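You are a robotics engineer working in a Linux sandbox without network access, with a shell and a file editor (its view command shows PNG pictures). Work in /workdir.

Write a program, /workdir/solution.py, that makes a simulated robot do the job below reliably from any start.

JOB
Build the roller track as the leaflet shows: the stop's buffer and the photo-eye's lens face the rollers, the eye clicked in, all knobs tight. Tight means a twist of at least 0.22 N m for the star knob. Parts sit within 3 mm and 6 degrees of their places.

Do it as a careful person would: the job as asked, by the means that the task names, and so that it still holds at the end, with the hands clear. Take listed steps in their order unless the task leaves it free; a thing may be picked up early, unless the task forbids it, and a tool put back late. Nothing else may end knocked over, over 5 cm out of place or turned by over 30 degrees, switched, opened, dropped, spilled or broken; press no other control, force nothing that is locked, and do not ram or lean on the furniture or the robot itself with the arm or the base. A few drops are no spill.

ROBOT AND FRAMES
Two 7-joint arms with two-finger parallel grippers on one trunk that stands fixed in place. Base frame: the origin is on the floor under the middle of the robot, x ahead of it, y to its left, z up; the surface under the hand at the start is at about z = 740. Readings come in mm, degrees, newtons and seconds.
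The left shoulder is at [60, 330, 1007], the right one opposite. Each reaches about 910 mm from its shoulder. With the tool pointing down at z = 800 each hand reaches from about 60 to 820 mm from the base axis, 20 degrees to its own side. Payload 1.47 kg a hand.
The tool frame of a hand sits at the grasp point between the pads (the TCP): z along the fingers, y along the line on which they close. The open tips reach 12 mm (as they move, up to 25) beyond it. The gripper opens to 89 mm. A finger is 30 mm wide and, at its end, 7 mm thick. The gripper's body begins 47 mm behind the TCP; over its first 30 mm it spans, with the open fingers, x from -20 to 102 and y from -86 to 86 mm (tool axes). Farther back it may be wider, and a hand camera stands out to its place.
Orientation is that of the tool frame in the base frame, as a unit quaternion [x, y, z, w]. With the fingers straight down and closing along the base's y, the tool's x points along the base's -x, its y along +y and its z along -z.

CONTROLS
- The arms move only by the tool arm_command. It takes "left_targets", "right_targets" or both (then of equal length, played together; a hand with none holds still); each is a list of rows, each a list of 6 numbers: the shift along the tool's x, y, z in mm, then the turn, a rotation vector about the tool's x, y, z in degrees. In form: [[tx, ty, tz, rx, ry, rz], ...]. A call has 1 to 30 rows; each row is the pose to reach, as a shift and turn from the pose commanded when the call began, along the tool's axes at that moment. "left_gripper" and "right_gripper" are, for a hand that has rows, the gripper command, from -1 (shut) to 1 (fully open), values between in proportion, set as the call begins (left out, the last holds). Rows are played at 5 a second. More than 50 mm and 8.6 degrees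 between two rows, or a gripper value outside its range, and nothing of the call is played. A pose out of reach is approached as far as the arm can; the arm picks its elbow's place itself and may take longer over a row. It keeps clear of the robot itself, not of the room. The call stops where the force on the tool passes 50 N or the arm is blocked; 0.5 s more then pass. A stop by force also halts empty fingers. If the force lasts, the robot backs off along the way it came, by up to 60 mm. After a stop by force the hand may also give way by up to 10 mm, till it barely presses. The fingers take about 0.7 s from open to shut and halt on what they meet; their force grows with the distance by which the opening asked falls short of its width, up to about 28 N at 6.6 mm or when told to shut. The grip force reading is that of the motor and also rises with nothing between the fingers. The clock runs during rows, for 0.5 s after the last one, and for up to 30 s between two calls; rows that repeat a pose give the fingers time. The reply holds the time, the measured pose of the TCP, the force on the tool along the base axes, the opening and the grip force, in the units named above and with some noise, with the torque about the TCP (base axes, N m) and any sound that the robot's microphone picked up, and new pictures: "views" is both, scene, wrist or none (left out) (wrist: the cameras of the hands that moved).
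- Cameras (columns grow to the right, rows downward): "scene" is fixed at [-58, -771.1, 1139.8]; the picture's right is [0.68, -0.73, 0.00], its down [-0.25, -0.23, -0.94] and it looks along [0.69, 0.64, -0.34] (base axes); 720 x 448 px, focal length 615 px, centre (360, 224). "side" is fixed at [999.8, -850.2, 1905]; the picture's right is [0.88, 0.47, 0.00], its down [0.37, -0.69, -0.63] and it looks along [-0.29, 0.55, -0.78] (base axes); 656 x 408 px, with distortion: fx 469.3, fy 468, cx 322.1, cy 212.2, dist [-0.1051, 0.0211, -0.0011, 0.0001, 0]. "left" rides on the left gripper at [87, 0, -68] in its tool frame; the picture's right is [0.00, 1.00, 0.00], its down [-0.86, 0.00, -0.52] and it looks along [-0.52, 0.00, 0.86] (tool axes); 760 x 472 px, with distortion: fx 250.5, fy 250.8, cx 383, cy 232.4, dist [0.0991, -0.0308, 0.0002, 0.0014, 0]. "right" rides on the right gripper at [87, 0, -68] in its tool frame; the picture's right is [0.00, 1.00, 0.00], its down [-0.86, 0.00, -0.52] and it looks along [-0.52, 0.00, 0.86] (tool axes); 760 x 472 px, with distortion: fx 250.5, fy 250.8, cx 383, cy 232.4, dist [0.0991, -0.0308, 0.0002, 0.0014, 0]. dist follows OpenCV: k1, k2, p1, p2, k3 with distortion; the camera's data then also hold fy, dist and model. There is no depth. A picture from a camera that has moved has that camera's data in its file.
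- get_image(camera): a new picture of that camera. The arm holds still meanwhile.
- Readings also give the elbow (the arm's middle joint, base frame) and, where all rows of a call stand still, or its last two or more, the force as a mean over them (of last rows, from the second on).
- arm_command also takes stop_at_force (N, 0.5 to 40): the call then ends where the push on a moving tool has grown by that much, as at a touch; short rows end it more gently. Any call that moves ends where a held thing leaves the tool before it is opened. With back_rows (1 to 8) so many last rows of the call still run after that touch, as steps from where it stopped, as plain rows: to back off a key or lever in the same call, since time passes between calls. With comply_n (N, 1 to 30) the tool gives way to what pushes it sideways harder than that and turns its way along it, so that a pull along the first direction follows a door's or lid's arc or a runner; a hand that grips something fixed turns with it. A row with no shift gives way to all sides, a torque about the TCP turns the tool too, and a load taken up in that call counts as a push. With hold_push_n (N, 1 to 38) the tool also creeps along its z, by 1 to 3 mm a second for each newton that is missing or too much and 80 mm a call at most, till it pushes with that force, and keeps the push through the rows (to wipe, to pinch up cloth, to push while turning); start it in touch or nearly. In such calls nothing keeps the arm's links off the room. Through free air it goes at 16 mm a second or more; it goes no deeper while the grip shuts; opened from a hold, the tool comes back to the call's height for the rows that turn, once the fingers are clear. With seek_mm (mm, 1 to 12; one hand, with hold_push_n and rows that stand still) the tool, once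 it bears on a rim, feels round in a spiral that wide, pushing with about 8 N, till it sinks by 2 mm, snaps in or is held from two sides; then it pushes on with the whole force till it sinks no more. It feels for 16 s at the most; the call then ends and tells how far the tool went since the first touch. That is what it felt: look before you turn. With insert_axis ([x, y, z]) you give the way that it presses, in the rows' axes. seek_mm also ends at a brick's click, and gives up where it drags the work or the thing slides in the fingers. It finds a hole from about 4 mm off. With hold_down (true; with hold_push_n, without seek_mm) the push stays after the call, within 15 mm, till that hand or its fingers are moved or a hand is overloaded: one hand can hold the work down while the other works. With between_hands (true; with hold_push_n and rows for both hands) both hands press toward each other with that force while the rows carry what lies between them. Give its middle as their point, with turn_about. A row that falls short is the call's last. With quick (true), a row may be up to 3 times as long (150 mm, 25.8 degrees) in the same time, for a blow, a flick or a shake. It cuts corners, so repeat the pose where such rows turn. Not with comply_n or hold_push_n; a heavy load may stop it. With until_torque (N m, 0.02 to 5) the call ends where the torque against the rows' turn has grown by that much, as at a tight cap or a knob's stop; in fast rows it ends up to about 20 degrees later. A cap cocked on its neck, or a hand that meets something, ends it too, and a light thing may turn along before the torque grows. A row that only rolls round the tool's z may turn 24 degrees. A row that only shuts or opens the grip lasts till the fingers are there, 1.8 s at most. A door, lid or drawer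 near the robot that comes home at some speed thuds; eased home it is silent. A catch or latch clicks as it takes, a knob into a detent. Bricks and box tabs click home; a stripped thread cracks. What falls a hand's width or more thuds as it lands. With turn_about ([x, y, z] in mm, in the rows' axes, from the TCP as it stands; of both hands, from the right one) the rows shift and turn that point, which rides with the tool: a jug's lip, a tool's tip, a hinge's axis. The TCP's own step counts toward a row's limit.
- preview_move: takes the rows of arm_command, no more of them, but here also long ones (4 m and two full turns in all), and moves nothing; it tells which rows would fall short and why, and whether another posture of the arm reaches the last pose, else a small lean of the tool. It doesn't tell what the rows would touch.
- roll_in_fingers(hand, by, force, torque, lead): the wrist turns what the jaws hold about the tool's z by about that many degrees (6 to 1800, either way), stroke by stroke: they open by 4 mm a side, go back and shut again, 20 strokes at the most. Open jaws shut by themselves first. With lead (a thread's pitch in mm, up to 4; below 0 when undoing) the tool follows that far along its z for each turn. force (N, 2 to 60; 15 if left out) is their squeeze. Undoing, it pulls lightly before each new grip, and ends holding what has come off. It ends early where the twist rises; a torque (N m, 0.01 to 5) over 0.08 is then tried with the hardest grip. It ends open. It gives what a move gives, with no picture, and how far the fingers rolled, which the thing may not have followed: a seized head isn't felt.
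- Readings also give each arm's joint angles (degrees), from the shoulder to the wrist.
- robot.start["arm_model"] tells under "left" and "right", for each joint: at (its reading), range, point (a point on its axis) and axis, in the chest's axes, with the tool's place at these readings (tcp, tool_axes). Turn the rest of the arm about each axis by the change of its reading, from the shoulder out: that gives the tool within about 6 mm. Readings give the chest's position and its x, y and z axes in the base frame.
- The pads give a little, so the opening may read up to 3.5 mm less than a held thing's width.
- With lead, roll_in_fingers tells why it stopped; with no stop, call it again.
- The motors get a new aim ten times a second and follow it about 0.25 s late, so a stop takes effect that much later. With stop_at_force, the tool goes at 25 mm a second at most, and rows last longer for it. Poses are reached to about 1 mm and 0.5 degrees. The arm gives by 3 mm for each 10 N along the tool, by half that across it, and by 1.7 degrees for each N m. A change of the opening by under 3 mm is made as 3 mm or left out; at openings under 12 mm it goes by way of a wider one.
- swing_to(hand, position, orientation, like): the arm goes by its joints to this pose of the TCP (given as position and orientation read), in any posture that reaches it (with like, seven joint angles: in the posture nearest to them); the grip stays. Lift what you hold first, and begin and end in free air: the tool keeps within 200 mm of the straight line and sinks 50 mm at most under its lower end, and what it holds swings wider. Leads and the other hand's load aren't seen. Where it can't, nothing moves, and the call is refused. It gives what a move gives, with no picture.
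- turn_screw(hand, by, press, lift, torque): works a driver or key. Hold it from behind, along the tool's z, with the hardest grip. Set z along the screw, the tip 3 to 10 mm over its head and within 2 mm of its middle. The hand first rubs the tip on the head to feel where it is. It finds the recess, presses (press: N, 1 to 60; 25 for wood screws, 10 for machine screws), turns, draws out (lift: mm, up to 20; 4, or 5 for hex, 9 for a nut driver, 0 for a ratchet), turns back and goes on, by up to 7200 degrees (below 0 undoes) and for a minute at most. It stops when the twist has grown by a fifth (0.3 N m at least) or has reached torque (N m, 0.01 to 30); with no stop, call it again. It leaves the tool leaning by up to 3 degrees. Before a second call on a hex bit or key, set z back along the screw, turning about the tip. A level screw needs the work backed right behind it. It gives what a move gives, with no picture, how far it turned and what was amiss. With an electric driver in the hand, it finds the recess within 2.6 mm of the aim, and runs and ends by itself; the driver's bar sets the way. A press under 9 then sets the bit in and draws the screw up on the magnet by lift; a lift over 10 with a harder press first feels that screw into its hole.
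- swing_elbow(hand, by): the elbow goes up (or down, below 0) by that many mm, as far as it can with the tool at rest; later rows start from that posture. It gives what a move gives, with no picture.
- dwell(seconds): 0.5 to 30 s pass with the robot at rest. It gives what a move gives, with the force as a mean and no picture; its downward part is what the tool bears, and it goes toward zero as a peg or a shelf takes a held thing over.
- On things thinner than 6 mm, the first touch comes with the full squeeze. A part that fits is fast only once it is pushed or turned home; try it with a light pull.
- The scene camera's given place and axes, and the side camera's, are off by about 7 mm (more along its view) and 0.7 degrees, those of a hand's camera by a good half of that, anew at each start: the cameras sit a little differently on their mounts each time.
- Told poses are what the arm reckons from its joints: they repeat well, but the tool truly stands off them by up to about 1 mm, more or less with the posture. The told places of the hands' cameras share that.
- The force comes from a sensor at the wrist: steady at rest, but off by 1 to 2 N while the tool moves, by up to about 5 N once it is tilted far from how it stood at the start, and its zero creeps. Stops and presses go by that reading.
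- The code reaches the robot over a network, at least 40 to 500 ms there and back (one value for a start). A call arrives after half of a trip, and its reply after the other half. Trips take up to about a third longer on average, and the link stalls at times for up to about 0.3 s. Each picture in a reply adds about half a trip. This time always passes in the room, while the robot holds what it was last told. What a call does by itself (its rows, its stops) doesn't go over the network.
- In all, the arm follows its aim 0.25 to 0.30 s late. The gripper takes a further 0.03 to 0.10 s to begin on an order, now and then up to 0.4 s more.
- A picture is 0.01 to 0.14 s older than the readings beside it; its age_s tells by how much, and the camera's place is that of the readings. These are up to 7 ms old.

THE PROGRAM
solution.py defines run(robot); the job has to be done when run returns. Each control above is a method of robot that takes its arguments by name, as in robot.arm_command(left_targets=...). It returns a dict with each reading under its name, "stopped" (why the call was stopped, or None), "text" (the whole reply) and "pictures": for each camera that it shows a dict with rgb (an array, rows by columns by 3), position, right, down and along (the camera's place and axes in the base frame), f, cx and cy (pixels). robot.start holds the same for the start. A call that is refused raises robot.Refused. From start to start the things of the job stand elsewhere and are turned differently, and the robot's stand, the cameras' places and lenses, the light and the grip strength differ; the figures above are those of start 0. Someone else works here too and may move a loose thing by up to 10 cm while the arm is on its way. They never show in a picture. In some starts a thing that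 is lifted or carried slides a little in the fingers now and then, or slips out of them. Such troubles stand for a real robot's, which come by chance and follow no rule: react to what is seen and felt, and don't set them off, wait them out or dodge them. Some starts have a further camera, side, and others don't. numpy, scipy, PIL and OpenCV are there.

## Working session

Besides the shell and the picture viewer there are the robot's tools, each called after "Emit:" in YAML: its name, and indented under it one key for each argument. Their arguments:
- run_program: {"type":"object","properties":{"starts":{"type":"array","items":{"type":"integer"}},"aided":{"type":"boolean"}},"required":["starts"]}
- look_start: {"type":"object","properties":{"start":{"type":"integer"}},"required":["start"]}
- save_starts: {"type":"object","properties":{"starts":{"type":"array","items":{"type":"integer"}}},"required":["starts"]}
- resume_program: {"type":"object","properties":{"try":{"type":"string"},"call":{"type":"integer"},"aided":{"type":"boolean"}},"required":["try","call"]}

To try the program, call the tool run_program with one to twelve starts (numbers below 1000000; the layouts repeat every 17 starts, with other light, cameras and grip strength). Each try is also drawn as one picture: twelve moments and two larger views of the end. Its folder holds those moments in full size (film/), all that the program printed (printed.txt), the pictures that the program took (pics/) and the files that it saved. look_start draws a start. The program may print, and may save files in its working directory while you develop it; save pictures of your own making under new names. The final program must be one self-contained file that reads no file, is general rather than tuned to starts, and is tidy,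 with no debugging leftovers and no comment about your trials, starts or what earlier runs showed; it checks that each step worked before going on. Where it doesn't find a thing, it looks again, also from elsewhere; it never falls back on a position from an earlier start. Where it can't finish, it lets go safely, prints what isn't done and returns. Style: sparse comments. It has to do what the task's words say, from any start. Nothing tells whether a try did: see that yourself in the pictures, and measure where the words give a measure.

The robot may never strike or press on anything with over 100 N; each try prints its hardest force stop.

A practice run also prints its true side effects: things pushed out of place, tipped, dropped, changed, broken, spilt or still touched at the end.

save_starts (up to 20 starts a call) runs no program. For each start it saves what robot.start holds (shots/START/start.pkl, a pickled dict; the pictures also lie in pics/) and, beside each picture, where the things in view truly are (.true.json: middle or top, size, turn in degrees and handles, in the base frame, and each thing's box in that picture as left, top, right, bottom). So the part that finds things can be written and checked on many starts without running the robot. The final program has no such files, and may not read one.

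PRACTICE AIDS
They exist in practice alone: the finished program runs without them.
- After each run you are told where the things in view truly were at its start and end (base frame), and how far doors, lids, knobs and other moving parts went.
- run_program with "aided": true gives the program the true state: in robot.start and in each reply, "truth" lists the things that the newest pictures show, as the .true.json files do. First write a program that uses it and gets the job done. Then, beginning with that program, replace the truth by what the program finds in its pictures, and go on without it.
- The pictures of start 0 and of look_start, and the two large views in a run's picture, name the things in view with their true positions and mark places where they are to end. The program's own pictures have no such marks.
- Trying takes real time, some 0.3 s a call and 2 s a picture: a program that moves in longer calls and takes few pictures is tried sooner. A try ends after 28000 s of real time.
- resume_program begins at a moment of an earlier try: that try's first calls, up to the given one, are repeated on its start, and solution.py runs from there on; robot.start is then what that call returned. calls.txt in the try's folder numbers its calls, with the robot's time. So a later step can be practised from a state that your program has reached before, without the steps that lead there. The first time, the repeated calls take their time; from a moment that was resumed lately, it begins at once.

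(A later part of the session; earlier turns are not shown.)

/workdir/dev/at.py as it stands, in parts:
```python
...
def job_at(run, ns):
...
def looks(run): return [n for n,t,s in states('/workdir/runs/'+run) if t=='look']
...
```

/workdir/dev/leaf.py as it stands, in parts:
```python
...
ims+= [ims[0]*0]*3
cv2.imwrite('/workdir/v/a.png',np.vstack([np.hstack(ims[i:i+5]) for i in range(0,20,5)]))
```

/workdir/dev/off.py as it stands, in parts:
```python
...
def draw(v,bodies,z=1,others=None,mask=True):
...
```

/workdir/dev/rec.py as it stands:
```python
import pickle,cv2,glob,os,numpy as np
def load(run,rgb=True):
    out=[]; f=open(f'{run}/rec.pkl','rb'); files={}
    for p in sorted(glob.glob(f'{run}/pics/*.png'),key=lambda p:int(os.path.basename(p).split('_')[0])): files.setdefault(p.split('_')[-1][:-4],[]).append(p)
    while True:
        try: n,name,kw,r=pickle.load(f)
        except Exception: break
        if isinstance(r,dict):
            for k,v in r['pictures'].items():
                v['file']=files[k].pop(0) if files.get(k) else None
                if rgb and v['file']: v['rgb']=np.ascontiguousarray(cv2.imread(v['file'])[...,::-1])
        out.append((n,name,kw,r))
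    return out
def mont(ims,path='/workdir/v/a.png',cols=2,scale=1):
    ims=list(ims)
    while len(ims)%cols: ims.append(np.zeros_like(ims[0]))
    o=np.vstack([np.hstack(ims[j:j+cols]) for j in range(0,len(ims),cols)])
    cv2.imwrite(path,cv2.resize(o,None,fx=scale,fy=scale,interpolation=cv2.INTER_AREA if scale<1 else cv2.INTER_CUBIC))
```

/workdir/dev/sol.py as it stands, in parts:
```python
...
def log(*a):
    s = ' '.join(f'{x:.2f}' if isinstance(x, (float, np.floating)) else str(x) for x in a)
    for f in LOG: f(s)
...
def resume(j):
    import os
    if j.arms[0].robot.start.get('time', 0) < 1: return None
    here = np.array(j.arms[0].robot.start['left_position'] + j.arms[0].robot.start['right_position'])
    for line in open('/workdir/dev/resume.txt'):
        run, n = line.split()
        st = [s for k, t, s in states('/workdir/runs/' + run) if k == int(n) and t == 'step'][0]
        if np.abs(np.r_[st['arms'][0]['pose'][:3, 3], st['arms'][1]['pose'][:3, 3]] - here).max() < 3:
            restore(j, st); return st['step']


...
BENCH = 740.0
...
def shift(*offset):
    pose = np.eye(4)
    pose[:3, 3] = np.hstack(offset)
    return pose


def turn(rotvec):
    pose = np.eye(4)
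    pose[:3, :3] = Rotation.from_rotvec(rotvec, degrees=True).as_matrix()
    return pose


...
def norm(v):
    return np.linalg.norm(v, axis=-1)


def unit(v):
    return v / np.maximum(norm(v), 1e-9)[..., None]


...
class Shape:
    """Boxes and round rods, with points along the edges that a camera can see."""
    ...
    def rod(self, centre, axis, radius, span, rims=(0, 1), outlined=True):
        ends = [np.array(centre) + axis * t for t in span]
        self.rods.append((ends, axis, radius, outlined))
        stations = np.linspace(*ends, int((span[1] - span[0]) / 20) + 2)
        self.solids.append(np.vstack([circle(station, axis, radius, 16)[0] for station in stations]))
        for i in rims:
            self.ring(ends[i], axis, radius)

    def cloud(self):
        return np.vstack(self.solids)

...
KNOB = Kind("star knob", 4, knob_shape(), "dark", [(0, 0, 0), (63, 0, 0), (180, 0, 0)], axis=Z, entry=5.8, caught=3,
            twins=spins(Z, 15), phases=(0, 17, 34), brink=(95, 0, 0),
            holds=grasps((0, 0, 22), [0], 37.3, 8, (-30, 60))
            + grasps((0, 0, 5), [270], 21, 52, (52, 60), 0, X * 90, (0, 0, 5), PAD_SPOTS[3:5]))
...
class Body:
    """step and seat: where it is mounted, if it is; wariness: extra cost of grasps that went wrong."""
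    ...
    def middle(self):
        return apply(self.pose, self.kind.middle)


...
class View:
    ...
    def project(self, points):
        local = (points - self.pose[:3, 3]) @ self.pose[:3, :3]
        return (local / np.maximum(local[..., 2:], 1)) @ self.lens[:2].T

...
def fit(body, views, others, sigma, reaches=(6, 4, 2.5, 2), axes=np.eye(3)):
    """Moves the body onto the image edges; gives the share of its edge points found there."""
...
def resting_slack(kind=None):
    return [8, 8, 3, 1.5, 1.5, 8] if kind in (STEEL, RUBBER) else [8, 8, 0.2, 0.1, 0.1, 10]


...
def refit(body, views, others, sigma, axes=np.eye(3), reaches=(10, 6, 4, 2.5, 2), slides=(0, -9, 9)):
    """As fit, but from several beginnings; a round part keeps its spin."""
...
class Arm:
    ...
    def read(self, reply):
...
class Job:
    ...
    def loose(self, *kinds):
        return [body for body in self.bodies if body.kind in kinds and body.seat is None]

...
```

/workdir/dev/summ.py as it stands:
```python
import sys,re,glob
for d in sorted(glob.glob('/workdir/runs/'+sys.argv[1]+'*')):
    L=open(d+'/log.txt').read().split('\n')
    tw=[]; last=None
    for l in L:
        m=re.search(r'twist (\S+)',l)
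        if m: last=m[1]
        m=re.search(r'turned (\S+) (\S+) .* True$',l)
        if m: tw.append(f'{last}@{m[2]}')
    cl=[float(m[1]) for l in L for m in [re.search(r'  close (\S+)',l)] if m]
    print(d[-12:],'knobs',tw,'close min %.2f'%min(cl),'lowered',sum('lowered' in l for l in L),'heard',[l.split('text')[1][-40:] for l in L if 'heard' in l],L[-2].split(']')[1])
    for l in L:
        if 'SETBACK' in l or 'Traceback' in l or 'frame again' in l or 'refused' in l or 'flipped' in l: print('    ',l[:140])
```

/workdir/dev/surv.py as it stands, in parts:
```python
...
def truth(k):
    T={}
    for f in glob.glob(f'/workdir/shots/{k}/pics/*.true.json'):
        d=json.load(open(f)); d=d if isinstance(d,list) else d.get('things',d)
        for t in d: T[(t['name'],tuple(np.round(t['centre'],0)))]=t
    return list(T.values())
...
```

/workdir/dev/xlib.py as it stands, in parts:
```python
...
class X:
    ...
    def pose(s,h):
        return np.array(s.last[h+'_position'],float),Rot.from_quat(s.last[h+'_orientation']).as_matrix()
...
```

```bash
cd /workdir && python3 dev/summ.py 015; n=$(grep -n "SETBACK the fingers missed" runs/015_start131/log.txt | head -1 | sed 's/.*\[\([0-9]*\) .*/\1/'); echo $n; dev/lg 015_start131 $((n-25)) $((n+75)) "   ? \|have\|route\|elbow\|support"
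```

```text
015_start120 knobs ['0.39@111.61', '0.32@111.62', '0.31@111.61', '0.39@111.63'] close min 0.53 lowered 17 heard [' heard: snap']  end cpu 55.81 rss 273
015_start123 knobs ['0.40@111.62', '0.42@111.61', '0.35@111.62', '0.39@111.61'] close min 0.47 lowered 18 heard [' heard: snap']  end cpu 60.49 rss 300
     [282 565] SETBACK the guide rail was not where it had been
015_start125 knobs ['0.42@111.60', '0.34@111.63', '0.53@111.61', '0.32@111.62'] close min 0.00 lowered 45 heard [' heard: snap']  end cpu 68.17 rss 273
     [59 150] SETBACK the steel roller slipped out
     [158 343] SETBACK the photo-eye is no longer between the fingers
     [613 1184] SETBACK the star knob does not go in
015_start126 knobs ['0.33@111.60', '0.39@111.61', '0.30@111.61', '0.40@111.60'] close min 0.54 lowered 17 heard [' heard: snap']  end cpu 54.16 rss 275
015_start128 knobs ['0.39@111.61', '0.42@111.61', '0.40@111.63', '0.32@111.62'] close min 0.56 lowered 18 heard [' heard: snap']  end cpu 52.84 rss 273
015_start130 knobs ['0.38@111.61', '0.39@111.62', '0.41@111.62', '0.45@111.61'] close min 0.49 lowered 20 heard [' heard: snap']  end cpu 57.41 rss 274
     [492 1011] SETBACK the star knob was not where it had been
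015_start131 knobs ['0.33@111.62', '0.39@111.62', '0.39@111.63'] close min 0.00 lowered 22 heard [' heard: snap', ' heard: thud']  end cpu 85.72 rss 273
     [59 144] SETBACK the steel roller slipped out
     [305 604] SETBACK the star knob slipped out
     [519 1008] SETBACK the fingers missed the star knob
     [533 1038] SETBACK the fingers missed the star knob
     [548 1071] SETBACK the fingers missed the star knob
     [562 1100] SETBACK the fingers missed the star knob
     [622 1194] SETBACK the star knob does not sit right
     [633 1213] SETBACK the fingers missed the star knob
     [651 1248] SETBACK the fingers missed the star knob
     [670 1283] SETBACK the fingers missed the star knob
     [688 1318] SETBACK the fingers missed the star knob
     [710 1362] SETBACK the fingers missed the star knob
015_start135 knobs ['0.39@111.62', '0.40@111.61', '0.43@111.62', '0.32@111.60'] close min 0.43 lowered 30 heard [' heard: snap', ' heard: thud']  end cpu 72.20 rss 274
     [42 116] SETBACK the steel roller slipped out
     [245 473] SETBACK the photo-eye does not go in
     [282 543] SETBACK the spacer slipped out
     [576 1129] SETBACK the star knob is no longer between the fingers
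519
[497 964] turned 292.32 113.11 37.60 [0. 1.4 0.1] [0.07 0.11 0.04] False
[503 978] turned 291.90 112.10 37.60 [ 1.7 3.5 -0.8] [-0.04 0.09 0.04] False
[508 990] stop right stopped in row 18 (right hand): the torque grew by the amount asked; the commanded pose is now the measured on [416.3 221.2 888.7] [-1.9 0.4 -0.7]
[511 994] twist 0.39 [ 1.14 -0.09 -0.03] [ 0.01 -0.19 0.39]
[511 994] turned 136.38 111.63 36.90 [ 1.14 -0.09 -0.03] [ 0.01 -0.19 0.39] True
[513 996] move star knob [ 70. -90. 119.2] right cost 10.82 from [ 759.29 -255.97 755.97] to [430.22 40.07 859.2 ] lean 30.00
[515 1002] rival star knob 0.53 0.46 [ 9.8 -8.04 -2.22]
[515 1002] seen star knob 0.53 [0.23 0.62 0.05] [ 2.81 -2.16 6.93]
[518 1006] close 0.53 [0.38 1.85 0.03] [ 2.02 -1.18 4.58]
[519 1008] gripped 41.20 [ 0.1 -0.36 0.68] [ 0.53 -0.1 -0.62]
[519 1008] SETBACK the fingers missed the star knob
[527 1025] rival star knob 0.43 0.47 [ 0.66 1.54 -0.35]
[527 1025] inspected star knob [ 759.01 -255.57 756.35] [-2.35 -2.47 0.38]
[527 1025] move star knob [ 70. -90. 119.2] right cost 12.56 from [ 759.01 -255.57 756.35] to [430.22 40.07 859.2 ] lean 37.00
[529 1031] rival star knob 0.52 0.42 [ 8.35 -5.52 -2.78]
[529 1031] seen star knob 0.52 [2.81 2.23 0.13] [-1.61 1.63 -4.49]
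[532 1036] close 0.45 [ 3.13 -0.33 0.03] [ 1.13 -1.18 3.21]
[533 1038] gripped 40.40 [ 0.49 -0.51 0.22] [ 0.61 -0.5 -0.35]
[533 1038] SETBACK the fingers missed the star knob
[542 1056] search star knob [(([ 760.78, -247.76, 755.79]), ([ 63., -7., -16.]))]
[542 1056] move star knob [ 70. -90. 119.2] right cost 10.94 from [ 760.78 -247.76 755.79] to [430.22 40.07 859.2 ] lean 30.00
[544 1064] seen star knob 0.45 [0.72 6.36 0.36] [-0.67 -2.06 -4.24]
[547 1069] close 0.40 [-0.84 -3.4 0.35] [-0.29 -0.74 -1.56]
[548 1071] gripped 40.40 [-0.13 0.2 -0.21] [ 0.52 0.25 -0.15]
[548 1071] SETBACK the fingers missed the star knob
[556 1085] rival star knob 0.41 0.44 [-0.27 -6.99 -0.01]
[556 1085] inspected star knob [ 760.61 -246.98 756.17] [-2.56 -4.99 -0. ]
[556 1085] move star knob [ 70. -90. 119.2] right cost 12.26 from [ 760.61 -246.98 756.17] to [430.22 40.07 859.2 ] lean 37.00
[558 1092] rival star knob 0.46 0.41 [ 5.06 2.55 -2.79]
[558 1092] seen star knob 0.46 [3.36 3.86 0.36] [-0.21 -0.42 -0.92]
[561 1097] close 0.46 [-1.13 -3.6 0.35] [-0.36 -0.68 -1.52]
[562 1100] gripped 41.20 [-0.19 -0.25 -0.64] [ 0.46 0.07 -0.6 ]
[562 1100] SETBACK the fingers missed the star knob
[570 1114] search star knob [(([ 760.88, -254.04, 755.97]), ([ 29., -76., -126.]))]
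[570 1114] move star knob [ 70. -90. 119.2] right cost 10.66 from [ 760.88 -254.04 755.97] to [430.22 40.07 859.2 ] lean 30.00
[572 1120] rival star knob 0.54 0.44 [10.44 -9.67 -2.41]
[572 1120] seen star knob 0.54 [1.11 0.55 0.19] [-0.32 0.41 -1.02]
[575 1125] close 0.47 [1.29 3.26 0.03] [ 1.79 -2.07 5.36]
[576 1127] gripped 38.80 [-0.24 0.4 0.18] [ 0.34 -0.41 -0.55]
[579 1133] load 0.42 [ 0.33 -0.44 0.42] [0.04 0.04 0.02]
[579 1133] frame 0.77 [-0.37 0.04 -0.01] [-0. 0. 0.04]
[581 1136] load 0.42 [ 0.39 -0.53 0.52] [ 0.04 -0.01 0.02]
[581 1136] frame 0.75 [-0. 0.02 -0.02] [-0. 0. 0.02]
[582 1137] above [ 0.26 -0.45 11.72] [-0.14 0.02 0.2 ]
[583 1139] stop right stopped in row 6 (right hand): the force on the tool changed by as much as was asked; the commanded pose now l [425.9 34.9 902.5] [ 0.5 -0.2 -0.4]
[583 1139] lowered (0, 0, 0) left 8.22 of 5.80 [-0.26 0.5 8.22] [ 0.5 -0.2 -0.4] [0.04 0.05 0.03]
[586 1142] load 0.37 [ 0.16 -0.57 0.3 ] [0.03 0.04 0.01]
[586 1142] frame 0.81 [-0.11 -0.06 -0.04] [-0. 0. -0.04]
[587 1143] above [ 0.82 -0.57 11.03] [-0.11 -0.02 -0.29]
[588 1145] stop right stopped in row 7 (right hand): the force on the tool changed by as much as was asked; the commanded pose now l [425.3 34.1 901.7] [ 0.3 -0.1 0. ]
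[588 1145] lowered (0, 0, 0) left 7.43 of 5.80 [ 0.66 -0.05 7.43] [ 0.3 -0.1 0. ] [ 0.03 -0.01 0.01]
[591 1148] load 0.40 [ 0.07 -0.08 -13.25] [0.06 0.05 0.03]
[591 1148] frame 0.80 [ 0.06 -0.09 -0.05] [-0. 0. -0.02]
[592 1150] above [-0.21 -0.45 11.05] [-0.12 0.31 0.16]
[593 1152] stop right stopped in row 7 (right hand): the force on the tool changed by as much as was asked; the commanded pose now l [425.6 34.1 901.6] [ 0.7 -0.2 -0.4]
[593 1152] lowered (0.9, 0, 0) left 7.35 of 5.80 [-0.25 0.36 7.35] [ 0.7 -0.2 -0.4] [0.06 0.06 0.05]
```

View /workdir/runs/015_start131/film.png

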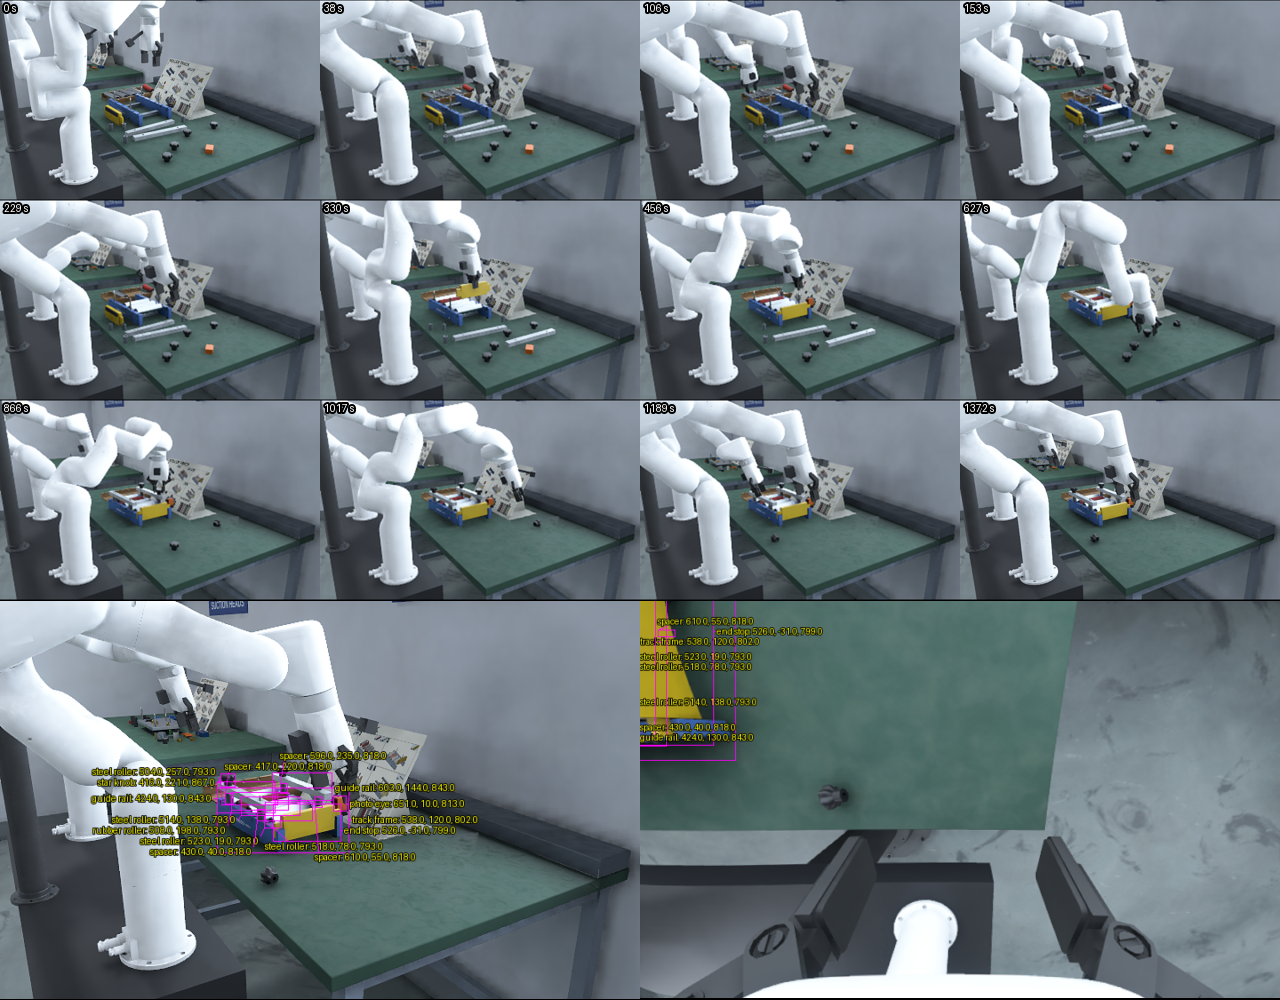

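```bash
cd /workdir && dev/lg 015_start131 296 330 "   ? \|have\|route\|elbow\|support"; dev/lg 015_start131 594 720 "   ? \|have\|route\|elbow\|support\|frame 0\|above\|  stop"; cat dev/at.py
```

```text
[297 590] frame 0.79 [-0. -0.03 0.08] [ 0. -0. 0.]
[297 590] verify guide rail 0.96 [0.09 0.14 1.03] [-0.07 -0.05 -0.12]
[297 590] move star knob [-110. 90. 119.2] right cost 8.42 from [ 732.19 -257.83 753.76] to [596.4 234.57 859.2 ] lean 30.00
[299 595] seen star knob 0.72 [0.28 0.02 0.01] [0. 0. 0.]
[302 600] close 0.65 [-0.03 0.2 0.01] [-0. 0. -0.]
[303 601] gripped 37.20 [ 0.04 0.71 -0.29] [ 0.34 -0.11 -0.24]
[305 604] stop right stopped in row 4 (right hand): the held thing left the tool; the commanded pose is now the measured one [ 726. -257.2 893.6] [ 0.3 0.3 -0.6]
[305 604] SETBACK the star knob slipped out
[314 618] search star knob [(([ 759.29, -255.97, 755.97]), ([ 30., -71., -114.]))]
[314 618] move star knob [-110. 90. 119.2] right cost 9.01 from [ 567.03 -265.38 753.75] to [596.4 234.57 859.2 ] lean 22.00
[316 622] seen star knob 0.72 [-0.01 0.55 0.01] [-0. 0. -0.]
[319 627] close 0.65 [-0.01 -0.19 0.02] [-0. 0. -0.]
[320 628] gripped 37.20 [ 0.53 -0.24 0.26] [ 0.41 0.18 -0.15]
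[323 635] load 0.80 [ 0.15 -0.26 0.25] [-0.15 -0.43 -0.06]
[323 635] frame 0.95 [ 0.07 -1.43 0.09] [-0. 0. -0.05]
[325 637] load 0.78 [ 0.08 -0.06 0.28] [-0.18 -0.4 -0.07]
[325 637] frame 0.94 [ 0.12 -0.41 0.15] [-0.01 0.01 0.02]
[326 638] above [-0.38 0.03 11.62] [-0.23 0.08 -0.02]
[327 641] stop right stopped in row 8 (right hand): the force on the tool changed by as much as was asked; the commanded pose now l [593.2 229.4 895.5] [ 0.5 -0.1 -0.3]
[327 641] lowered (0, 0, 0) left 0.72 of 5.80 [-0.28 1.22 0.72] [ 0.5 -0.1 -0.3] [ 0.04 -0.02 0.02]
[330 644] frame 0.87 [-0.16 0.04 0.05] [-0. 0. -0.02]
[330 644] verify star knob 0.78 [0.85 0.26 1.16] [-0.32 -0.42 -0. ]
[330 644] strokes left [ 0. -0. 0.] -46 292
[596 1154] load 0.44 [ -0. -0.07 -13.42] [0.02 0.05 0.01]
[598 1157] lowered (-0.9, 0, 0) left 7.52 of 5.80 [-0.04 0.58 7.52] [ 0.4 0.1 -0.6] [0.03 0.03 0.02]
[601 1160] load 0.44 [ 0.03 -0.09 -13.67] [ 0.02 -0.02 0.01]
[603 1164] lowered (0, 0.9, 0) left 6.62 of 5.80 [0.38 0.44 6.62] [0.4 0. 0.2] [ 0.05 -0.01 0.02]
[606 1166] load 0.46 [ 0.02 -0.13 -12.74] [ 0.04 -0.21 0.02]
[608 1169] load 0.44 [-0.01 -0.15 0.06] [0.07 0.01 0.04]
[610 1173] lowered (0, -0.9, 0) left -5.53 of 5.80 [ 0.18 -0.02 -5.53] [ 0.3 -0.2 -0.4] [0.05 0.02 0.03]
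[611 1174] text heard: thud
[613 1176] verify star knob 0.25 [ 0.53 0.32 -0.24] [-0.1 -0.06 -0. ]
[615 1178] verify star knob 0.26 [ 1.48 -1.19 0.17] [-0.22 0.13 0. ]
[622 1194] search star knob [(([ 331.06, -201.65, 755.59]), ([ 26., 73., 116.]))]
[622 1194] SETBACK the star knob does not sit right
[624 1197] move star knob [ 70. -90. 119.2] right cost 10.08 from [ 331.06 -201.65 755.59] to [430. 40.31 859.2 ] lean 37.00
[629 1206] rival star knob 0.41 0.43 [-1.2 2.51 0. ]
[629 1206] seen star knob 0.41 [-0.69 -2.43 0.38] [-0.36 -0.39 1.03]
[632 1211] close 0.44 [-5.57 -3.2 0.19] [ 0.91 0.94 -2.58]
[633 1213] gripped 42.00 [-0.47 -0.27 0.26] [ 0.29 -0.44 0. ]
[633 1213] SETBACK the fingers missed the star knob
[643 1229] rival star knob 0.27 0.44 [10.99 6.26 0.36]
[643 1229] inspected star knob [ 330.67 -204.37 755.97] [0. 0. 0.]
[643 1229] move star knob [ 70. -90. 119.2] left cost 11.27 from [ 330.67 -204.37 755.97] to [430. 40.31 859.2 ] lean 37.00
[647 1241] seen star knob 0.41 [ 1.78 -2.77 0. ] [ 0.15 0.17 -0.45]
[650 1246] close 0.38 [-6.32 -1.65 0.19] [ 0.83 0.85 -2.34]
[651 1248] gripped 41.60 [-0.45 0.1 0.15] [ 0.71 -0.06 -0.26]
[651 1248] SETBACK the fingers missed the star knob
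[663 1269] rival star knob 0.29 0.48 [9.99 8.83 0. ]
[663 1269] inspected star knob [ 332.32 -207.01 755.98] [0. 0. 0.]
[663 1269] move star knob [ 70. -90. 119.2] right cost 11.21 from [ 332.32 -207.01 755.98] to [430. 40.31 859.2 ] lean 30.00
[666 1276] seen star knob 0.36 [0.47 1.36 0.38] [-0.17 -0.18 0.48]
[669 1281] close 0.00 [0. 0. 0.] [ 0. 0. -0.]
[670 1283] gripped 41.60 [-0.47 0.24 -0.17] [ 0.34 -0.55 -0.27]
[670 1283] SETBACK the fingers missed the star knob
[680 1299] search star knob [(([ 342.13, -198.53, 755.79]), ([ 56., -32., -43.]))]
[680 1299] move star knob [ 70. -90. 119.2] left cost 11.27 from [ 342.13 -198.53 755.79] to [430. 40.31 859.2 ] lean 37.00
[684 1311] rival star knob 0.43 0.43 [-0.72 -5.5 -0.18]
[684 1311] seen star knob 0.43 [0.71 1.49 0.06] [1.93 1.58 4.89]
[687 1316] close 0.39 [0.47 3.26 0.03] [1.43 1.42 3.96]
[688 1318] gripped 41.20 [-0.64 -0.7 0.41] [ 0.75 0.22 -0.47]
[688 1318] SETBACK the fingers missed the star knob
[701 1341] rival star knob 0.45 0.47 [-2.83 -4.26 0.19]
[701 1341] inspected star knob [ 340.6 -196.78 755.98] [-1.1 -1.32 0.19]
[701 1341] move star knob [ 70. -90. 119.2] left cost 12.93 from [ 340.6 -196.78 755.98] to [430. 40.31 859.2 ] lean 30.00
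[706 1355] rival star knob 0.42 0.44 [ 0.55 -4.38 -0.38]
[706 1355] seen star knob 0.42 [1.79 0.48 0.09] [2.25 1.7 5.53]
[709 1360] close 0.37 [0.01 2.62 0.03] [1.36 1.26 3.64]
[710 1362] gripped 41.20 [-0. 0.13 -0.02] [ 0.7 0.04 -0.21]
[710 1362] SETBACK the fingers missed the star knob
[715 1372] end cpu 85.72 rss 273
"""views with the program's state at given look calls"""
from off import *
def job_at(run, ns):
    run='/workdir/runs/'+run
    R=load(run,rgb=False); S={n:s for n,t,s in states(run) if t=='look'}; out=[]
    class Rb: start=R[0][3]
    for n in ns:
        j=Job(Rb); restore(j,S[n]); r=R[n][3]; cam=list(r['pictures'])[0]; p=r['pictures'][cam]
        p['rgb']=np.ascontiguousarray(cv2.imread(p['file'])[...,::-1])
        a=[a for a in j.arms if a.name==cam][0]; a.read(r); v=View(a,p); v.place()
        if a.load: a.load.pose=a.pose@a.held
        out.append((j,a,v))
    return out
def looks(run): return [n for n,t,s in states('/workdir/runs/'+run) if t=='look']
if __name__=='__main__':
    import sys
    L=looks(sys.argv[1]); ns=[min(L,key=lambda k:abs(k-int(n))) for n in sys.argv[2:]]; print(ns)
    mont([draw(v,[b for b in j.bodies if b.kind not in (LEAFLET,RACK)],1,j.bodies) for j,a,v in job_at(sys.argv[1],ns)])
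```

```bash
cd /workdir/dev && cat > crop.py <<'EOF'
from at import *
import sys
def crops(run,ns,kind,z=4,h=45,pick=None):
    L=looks(run); ns=[min(L,key=lambda k:abs(k-int(n))) for n in ns]; ims=[]
    for n,(j,a,v) in zip(ns,job_at(run,ns)):
        c=j.loose(kind); b=min(c,key=lambda b:norm(b.middle()-a.pose[:3,3]))
        u,w=(v.project(b.middle())*z).astype(int); H=h*z
        cut=lambda im:cv2.copyMakeBorder(im,H,H,H,H,0)[max(w,0):max(w,0)+2*H,max(u,0):max(u,0)+2*H]
        im=cut(draw(v,[],z,mask=False)); im=np.uint8(255*(im/255.)**.6); cv2.putText(im,str(n),(3,15),0,.5,(0,255,255))
        ims.append(im)
    return ims
if __name__=='__main__':
    ims=crops(sys.argv[1],sys.argv[3:],getattr(sol,sys.argv[2]),4,42)
    ims=[cv2.resize(i,(336,336)) for i in ims]; ims+=[ims[0]*0]*(-len(ims)%4)
    cv2.imwrite('/workdir/v/a.png',np.vstack([np.hstack(ims[i:i+4]) for i in range(0,len(ims),4)]))
EOF
python3 -c "
from at import *
print([n for n in looks('015_start131') if n>505])"; python3 crop.py 015_start131 KNOB 515 518 523 525 527 529 532 544 579 629 632 643
```

```text
[515, 518, 523, 525, 527, 529, 532, 538, 540, 542, 544, 547, 552, 554, 556, 558, 561, 566, 568, 570, 572, 575, 579, 581, 586, 591, 596, 601, 606, 608, 613, 615, 618, 620, 622, 629, 632, 637, 640, 643, 647, 650, 658, 661, 663, 666, 669, 675, 678, 680, 684, 687, 695, 698, 701, 706, 709]
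```

View /workdir/v/a.png

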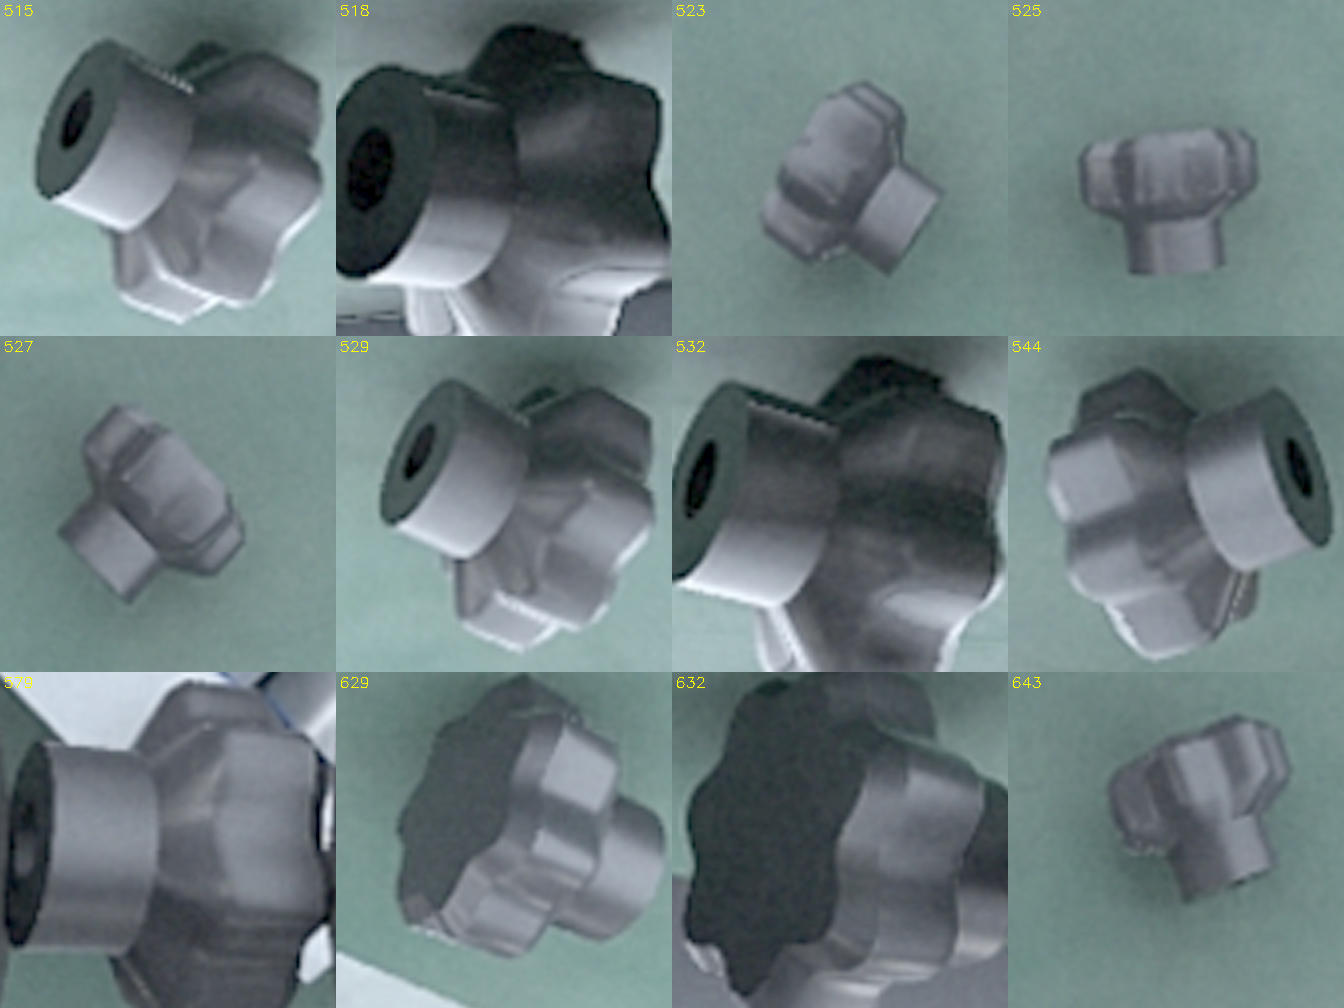

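```bash
cd /workdir/dev && cat > slips.py <<'EOF'
from rec import *
import sys,re
for d in sorted(glob.glob('/workdir/runs/0*_start*')):
    if not os.path.exists(d+'/rec.pkl') or not os.path.exists(d+'/log.txt'): continue
    try: R=load(d,False)
    except Exception as e: continue
    L=open(d+'/log.txt').read()
    gr=[int(m) for m in re.findall(r'\[(\d+) \d+\]   gripped',L)]
    mv=[(int(a),b) for a,b in re.findall(r'\[(\d+) \d+\] (?:move|aside|shift) (\w+.\w+)',L)]
    for n,name,kw,r in R:
        if isinstance(r,dict) and 'left the tool' in (r.get('stopped') or ''):
            h='left' if 'left_targets' in kw else 'right'
            g=max([k for k in gr if k<n],default=n-2); r0=R[g][3]
            print(d[-12:],n,'pick no',gr.index(g) if g in gr else -1,([b for a,b in mv if a<n] or ['?'])[-1],'calls after grip',n-g,'dt %.1f'%(r['time']-r0['time']),'moved',(np.array(r[h+'_position'])-r0[h+'_position']).round(),r['stopped'][:18],'thud' in r['text'])
EOF
python3 slips.py
```

```text
/012_start73 220 pick no 12 guide rail calls after grip 2 dt 3.0 moved [  1.  -1. 154.] stopped in row 5 ( False
/012_start78 67 pick no 2 steel roller calls after grip 2 dt 2.3 moved [ -0.  -0. 105.] stopped in row 4 ( False
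/012_start78 166 pick no 7 end stop calls after grip 2 dt 2.3 moved [ -0.   0. 110.] stopped in row 4 ( False
/012_start78 182 pick no 8 end stop calls after grip 2 dt 2.8 moved [ -0.  -0. 140.] stopped in row 5 ( False
/012_start78 217 pick no 9 end stop calls after grip 21 dt 34.7 moved [ 118. -190.   67.] stopped in row 5 ( False
/012_start82 476 pick no 16 star knob calls after grip 12 dt 20.6 moved [-170. -163.   31.] stopped in row 8 ( False
/012_start83 154 pick no 8 spacer calls after grip 2 dt 3.3 moved [  9.  38. 145.] stopped in row 7 ( False
/012_start83 244 pick no 14 guide rail calls after grip 2 dt 2.5 moved [ -1.  -0. 116.] stopped in row 4 ( False
013_start110 130 pick no 6 end stop calls after grip 2 dt 3.2 moved [ -0.   0. 143.] stopped in row 5 ( False
013_start113 41 pick no 0 steel roller calls after grip 2 dt 3.5 moved [  0.  -0. 143.] stopped in row 5 ( False
015_start125 59 pick no 1 steel roller calls after grip 2 dt 2.9 moved [ -1.   1. 109.] stopped in row 4 ( False
015_start131 59 pick no 1 steel roller calls after grip 2 dt 2.9 moved [ -0.   1. 116.] stopped in row 4 ( False
015_start131 305 pick no 16 star knob calls after grip 2 dt 2.7 moved [ -1.  -0. 123.] stopped in row 4 ( False
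015_start135 42 pick no 0 steel roller calls after grip 2 dt 2.7 moved [ -1.  -0. 114.] stopped in row 4 ( False
015_start135 282 pick no 10 spacer calls after grip 3 dt 5.3 moved [ 89.  80. 170.] stopped in row 10  True
```

```bash
cd /workdir/dev && python3 -c "
from surv import *
print([t for t in truth(0) if 'knob' in t['name']][:1])
"; cat > kn1.py <<'EOF'
from at import *
ims=[]
for run,ns in (('015_start131',[299,302,316,319,323,330]),('015_start120',[])):
  for n,(j,a,v) in zip(ns,job_at(run,ns)):
    b=min([b for b in j.bodies if b.kind is KNOB],key=lambda b:norm(b.middle()-a.pose[:3,3])); refit(b,[v],[],resting_slack())
    z=4;H=220;u,w=(v.project(b.middle())*z).astype(int)
    v.rgb=np.uint8(255*(v.rgb/255.)**.6)
    ims.append(cv2.copyMakeBorder(draw(v,[b],z,mask=False),H,H,H,H,0)[w:w+2*H,u:u+2*H])
cv2.imwrite('/workdir/v/a.png',np.vstack([np.hstack(ims[i:i+3]) for i in range(0,len(ims),3)]))
EOF
python3 kn1.py
```

```text
[{'name': 'star knob', 'centre': [561.0, -134.0, 755.0], 'size': [38.0, 37.0, 30.0], 'yaw': 72.0, 'tilt': 0, 'foot_top_z': [740.0, 770.0], 'box': [153, 231, 189, 258]}]
```

View /workdir/v/a.png

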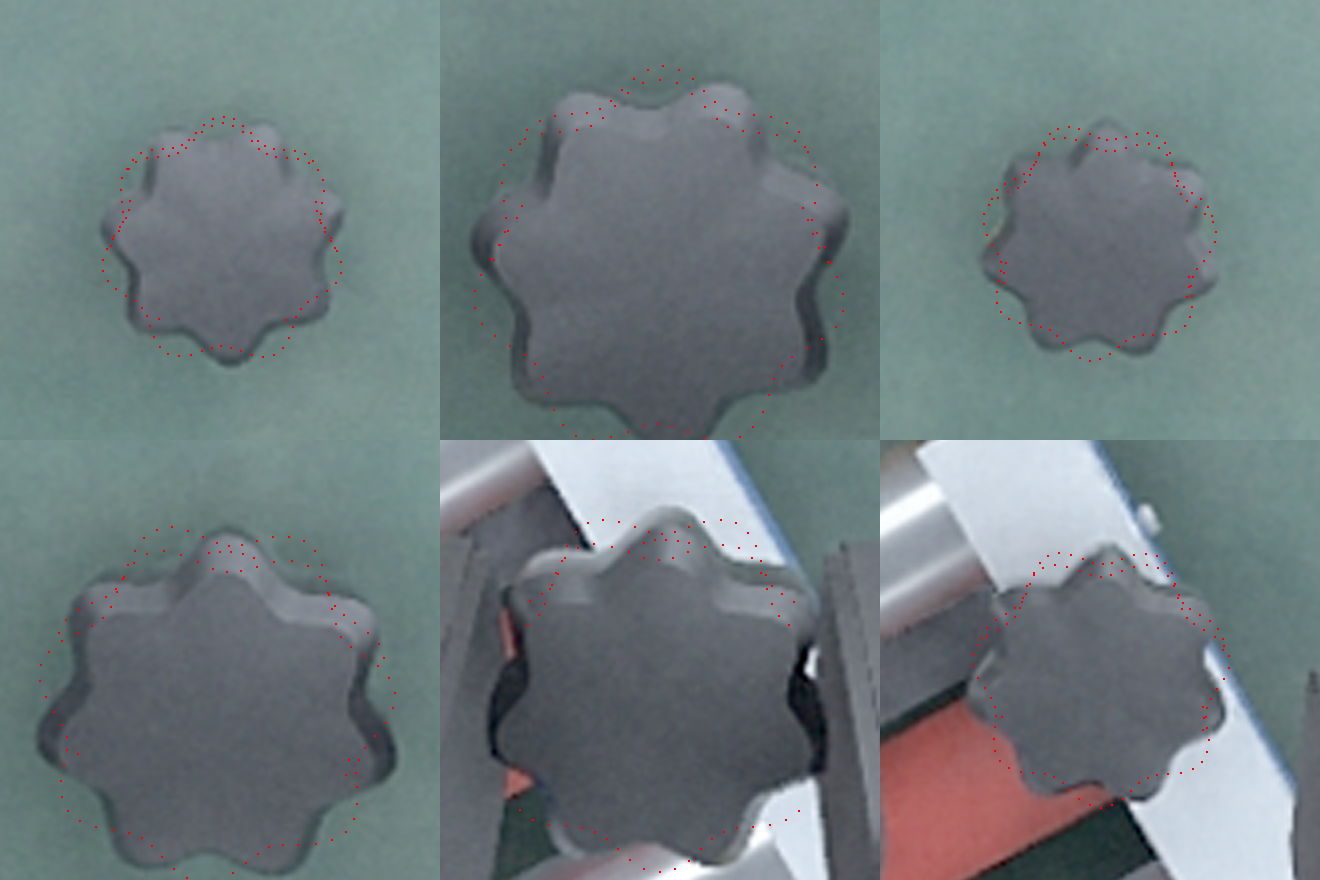

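```bash
cd /workdir/dev && cat > kn2.py <<'EOF'
from at import *
import re,copy
def shape(p):
    zh,z1,z2,z3,s,r0,a1,a2,rh=p
    S=Shape(1.5)
    S.rod((0,0,0),Z,rh,(0,zh),(0,1))
    S.rod((0,0,0),Z,r0-a1-1.5,(z1-1,z3-.4),(),False)
    ang=np.arange(70)*2*np.pi/70; r=r0+a1*np.cos(7*ang)+a2*np.cos(14*ang)
    rim=np.c_[r*np.cos(ang),r*np.sin(ang),0*ang]
    for z,k in ((z1,1),(z2,1),(z3,s)): S.edges.append((rim*k+Z*z,unit(np.roll(rim,-1,0)-np.roll(rim,1,0))))
    for x,y,_ in unit(rim[::10])*(r0+a1+a2-3.6): S.rod((x,y,0),Z,3.5,(z1,z2),())
    return S
class K: pass
def kind(p):
    k=copy.copy(KNOB); k.shape=shape(p); k.cloud=k.shape.cloud(); return k
p=np.array([12.5,18.5,26.5,30,.88,17.3,2,.2,10.5])
sets=[]
for run in ('015_start131','015_start120','014_start119'):
    L=open(f'/workdir/runs/{run}/log.txt').read()
    ns=[int(n) for n in re.findall(r'\[(\d+) \d+\]   seen star knob 0.[67]',L)][:3]
    for n in ns:
        (j,a,v),(j2,a2,v2)=job_at(run,[n,n+3])
        b=min(j.loose(KNOB),key=lambda b:norm(b.middle()-a.pose[:3,3])); sets.append([b.pose,[v,v2],False])
for ns in ([515,518],[523,525,527],[529,532],[544,547],[629,632],[637,640,643]):
    o=job_at('015_start131',ns); b=o[-1][0].loose(KNOB)[0]; sets.append([b.middle(),[x[2] for x in o],True])
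k=kind(p)
for s in sets:
    best=(-1,)
    starts=[s[0]@turn(Z*ph) for ph in range(0,51,13)] if not s[2] else [shift(s[0][:2],BENCH+17.4)@turn(Z*y)@turn(X*90)@turn(Z*ph)@shift(0,0,-17) for y in range(0,360,20) for ph in (90,)]
    for P in starts:
        b=Body(k,P); sc=fit(b,s[1],[],[8,8,.5,3,3,10] if s[2] else [8,8,.2,.1,.1,10],(10,6,4,2.5,2))
        best=max(best,(sc,b.pose),key=lambda t:t[0])
    s[0]=best[1]; print(best[0],best[1][:3,2],best[1][:3,3],best[1][2,:2])
def ev(p):
    k=kind(p); o=[]
    for s in sets:
        b=Body(k,s[0]); o.append(fit(b,s[1],[],[2,2,1.5,3,3,4] if s[2] else [2,2,.2,.1,.1,4],(2.5,2,2)))
    return np.array(o)
cur=ev(p); print(cur)
for st in (1,1,.5,.5,.25):
    for i,d in enumerate([1,1,1,0,.03,.3,.3,.2,.3]):
        for sg in (1,-1):
            if not d: continue
            q=p.copy(); q[i]+=sg*d*st; e=ev(q)
            if e.mean()>cur.mean(): p,cur=q,e; break
    print(p,cur.mean(),flush=True)
print(cur); k=kind(p); ims=[]
for s in sets[:2]+sets[-6:]:
    b=Body(k,s[0]); fit(b,s[1],[],[2,2,1.5,3,3,4] if s[2] else [2,2,.2,.1,.1,4],(2.5,2,2)); v=s[1][0]; print(b.pose[:3,2],b.pose[:3,3],b.pose[2,:2])
    z=4;H=180;u,w=(v.project(b.middle())*z).astype(int); v.rgb=np.uint8(255*(v.rgb/255.)**.6)
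    ims.append(cv2.copyMakeBorder(draw(v,[b],z,mask=False),H,H,H,H,0)[w:w+2*H,u:u+2*H])
cv2.imwrite('/workdir/v/a.png',np.vstack([np.hstack(ims[i:i+4]) for i in range(0,len(ims),4)]))
EOF
python3 kn2.py
```

```text
0.566240982935022 [-0.  0.  1.] [ 731.62 -258.27  740.02] [ 0. -0.]
0.6124540831450953 [-0.  0.  1.] [ 566.41 -265.21  740.02] [-0. -0.]
0.6051510311451737 [0. 0. 1.] [ 443.59 -342.89  740.04] [-0.  0.]
0.5742508027458256 [-0.  0.  1.] [ 769.7  -199.12  740.03] [ 0. -0.]
0.6134705883150199 [ 0. -0.  1.] [ 425.66 -467.58  740.02] [-0.  0.]
0.5649172984581053 [0. 0. 1.] [ 560.36 -366.01  740.04] [-0. -0.]
0.47489611801828524 [ 0. -0.  1.] [ 425.35 -226.73  740.02] [-0.  0.]
0.5327219460617405 [0. 0. 1.] [ 597.55 -304.58  740.01] [-0. -0.]
0.47270489536311877 [ 0.98  0.19 -0.  ] [ 741.23 -256.37  758.02] [1.   0.02]
0.6196643269094638 [0.98 0.2  0.02] [ 739.65 -255.34  757.15] [1. 0.]
0.5033727434334736 [ 0.98  0.18 -0.  ] [ 741.97 -256.64  757.73] [1.   0.01]
0.34853541154283674 [1.   0.07 0.02] [ 744.96 -244.71  757.1 ] [1.   0.03]
0.37578596781889584 [0.36 0.93 0.02] [ 325.46 -220.38  757.16] [1.   0.03]
0.3798572397048563 [-0.33  0.94  0.  ] [ 338.91 -216.48  757.37] [1.   0.03]
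[0.58 0.62 0.6  0.58 0.61 0.57 0.47 0.53 0.54 0.63 0.53 0.37 0.38 0.39]
[11.5  17.5  27.5  30.    0.88 17.6   1.7   0.2  10.5 ] 0.5720503752046872
[11.5  17.5  27.5  30.    0.88 17.6   1.7   0.2  10.5 ] 0.5720503752046872
[11.5  17.5  27.   30.    0.86 17.75  1.7   0.1  10.65] 0.5942790075712104
[11.5  17.5  27.   30.    0.86 17.9   1.7   0.1  10.65] 0.5989010760738911
[11.75 17.5  27.   30.    0.86 17.9   1.77  0.1  10.72] 0.6056375302064705
[0.71 0.73 0.72 0.72 0.74 0.65 0.58 0.6  0.57 0.7  0.58 0.4  0.39 0.39]
[-0.  0.  1.] [ 731.7  -258.11  740.02] [ 0. -0.]
[0. 0. 1.] [ 566.29 -265.38  740.04] [-0. -0.]
[ 0.98  0.2  -0.01] [ 740.56 -255.82  758.73] [1.   0.04]
[0.98 0.21 0.03] [ 739.71 -255.39  757.54] [1.   0.01]
[0.98 0.19 0.  ] [ 741.61 -256.43  758.24] [1.   0.01]
[1.   0.07 0.03] [ 745.31 -244.63  757.02] [1.   0.05]
[0.35 0.94 0.02] [ 326.32 -220.36  756.99] [1.   0.04]
[-0.31  0.95  0.01] [ 338.46 -216.72  757.33] [1.   0.05]
```

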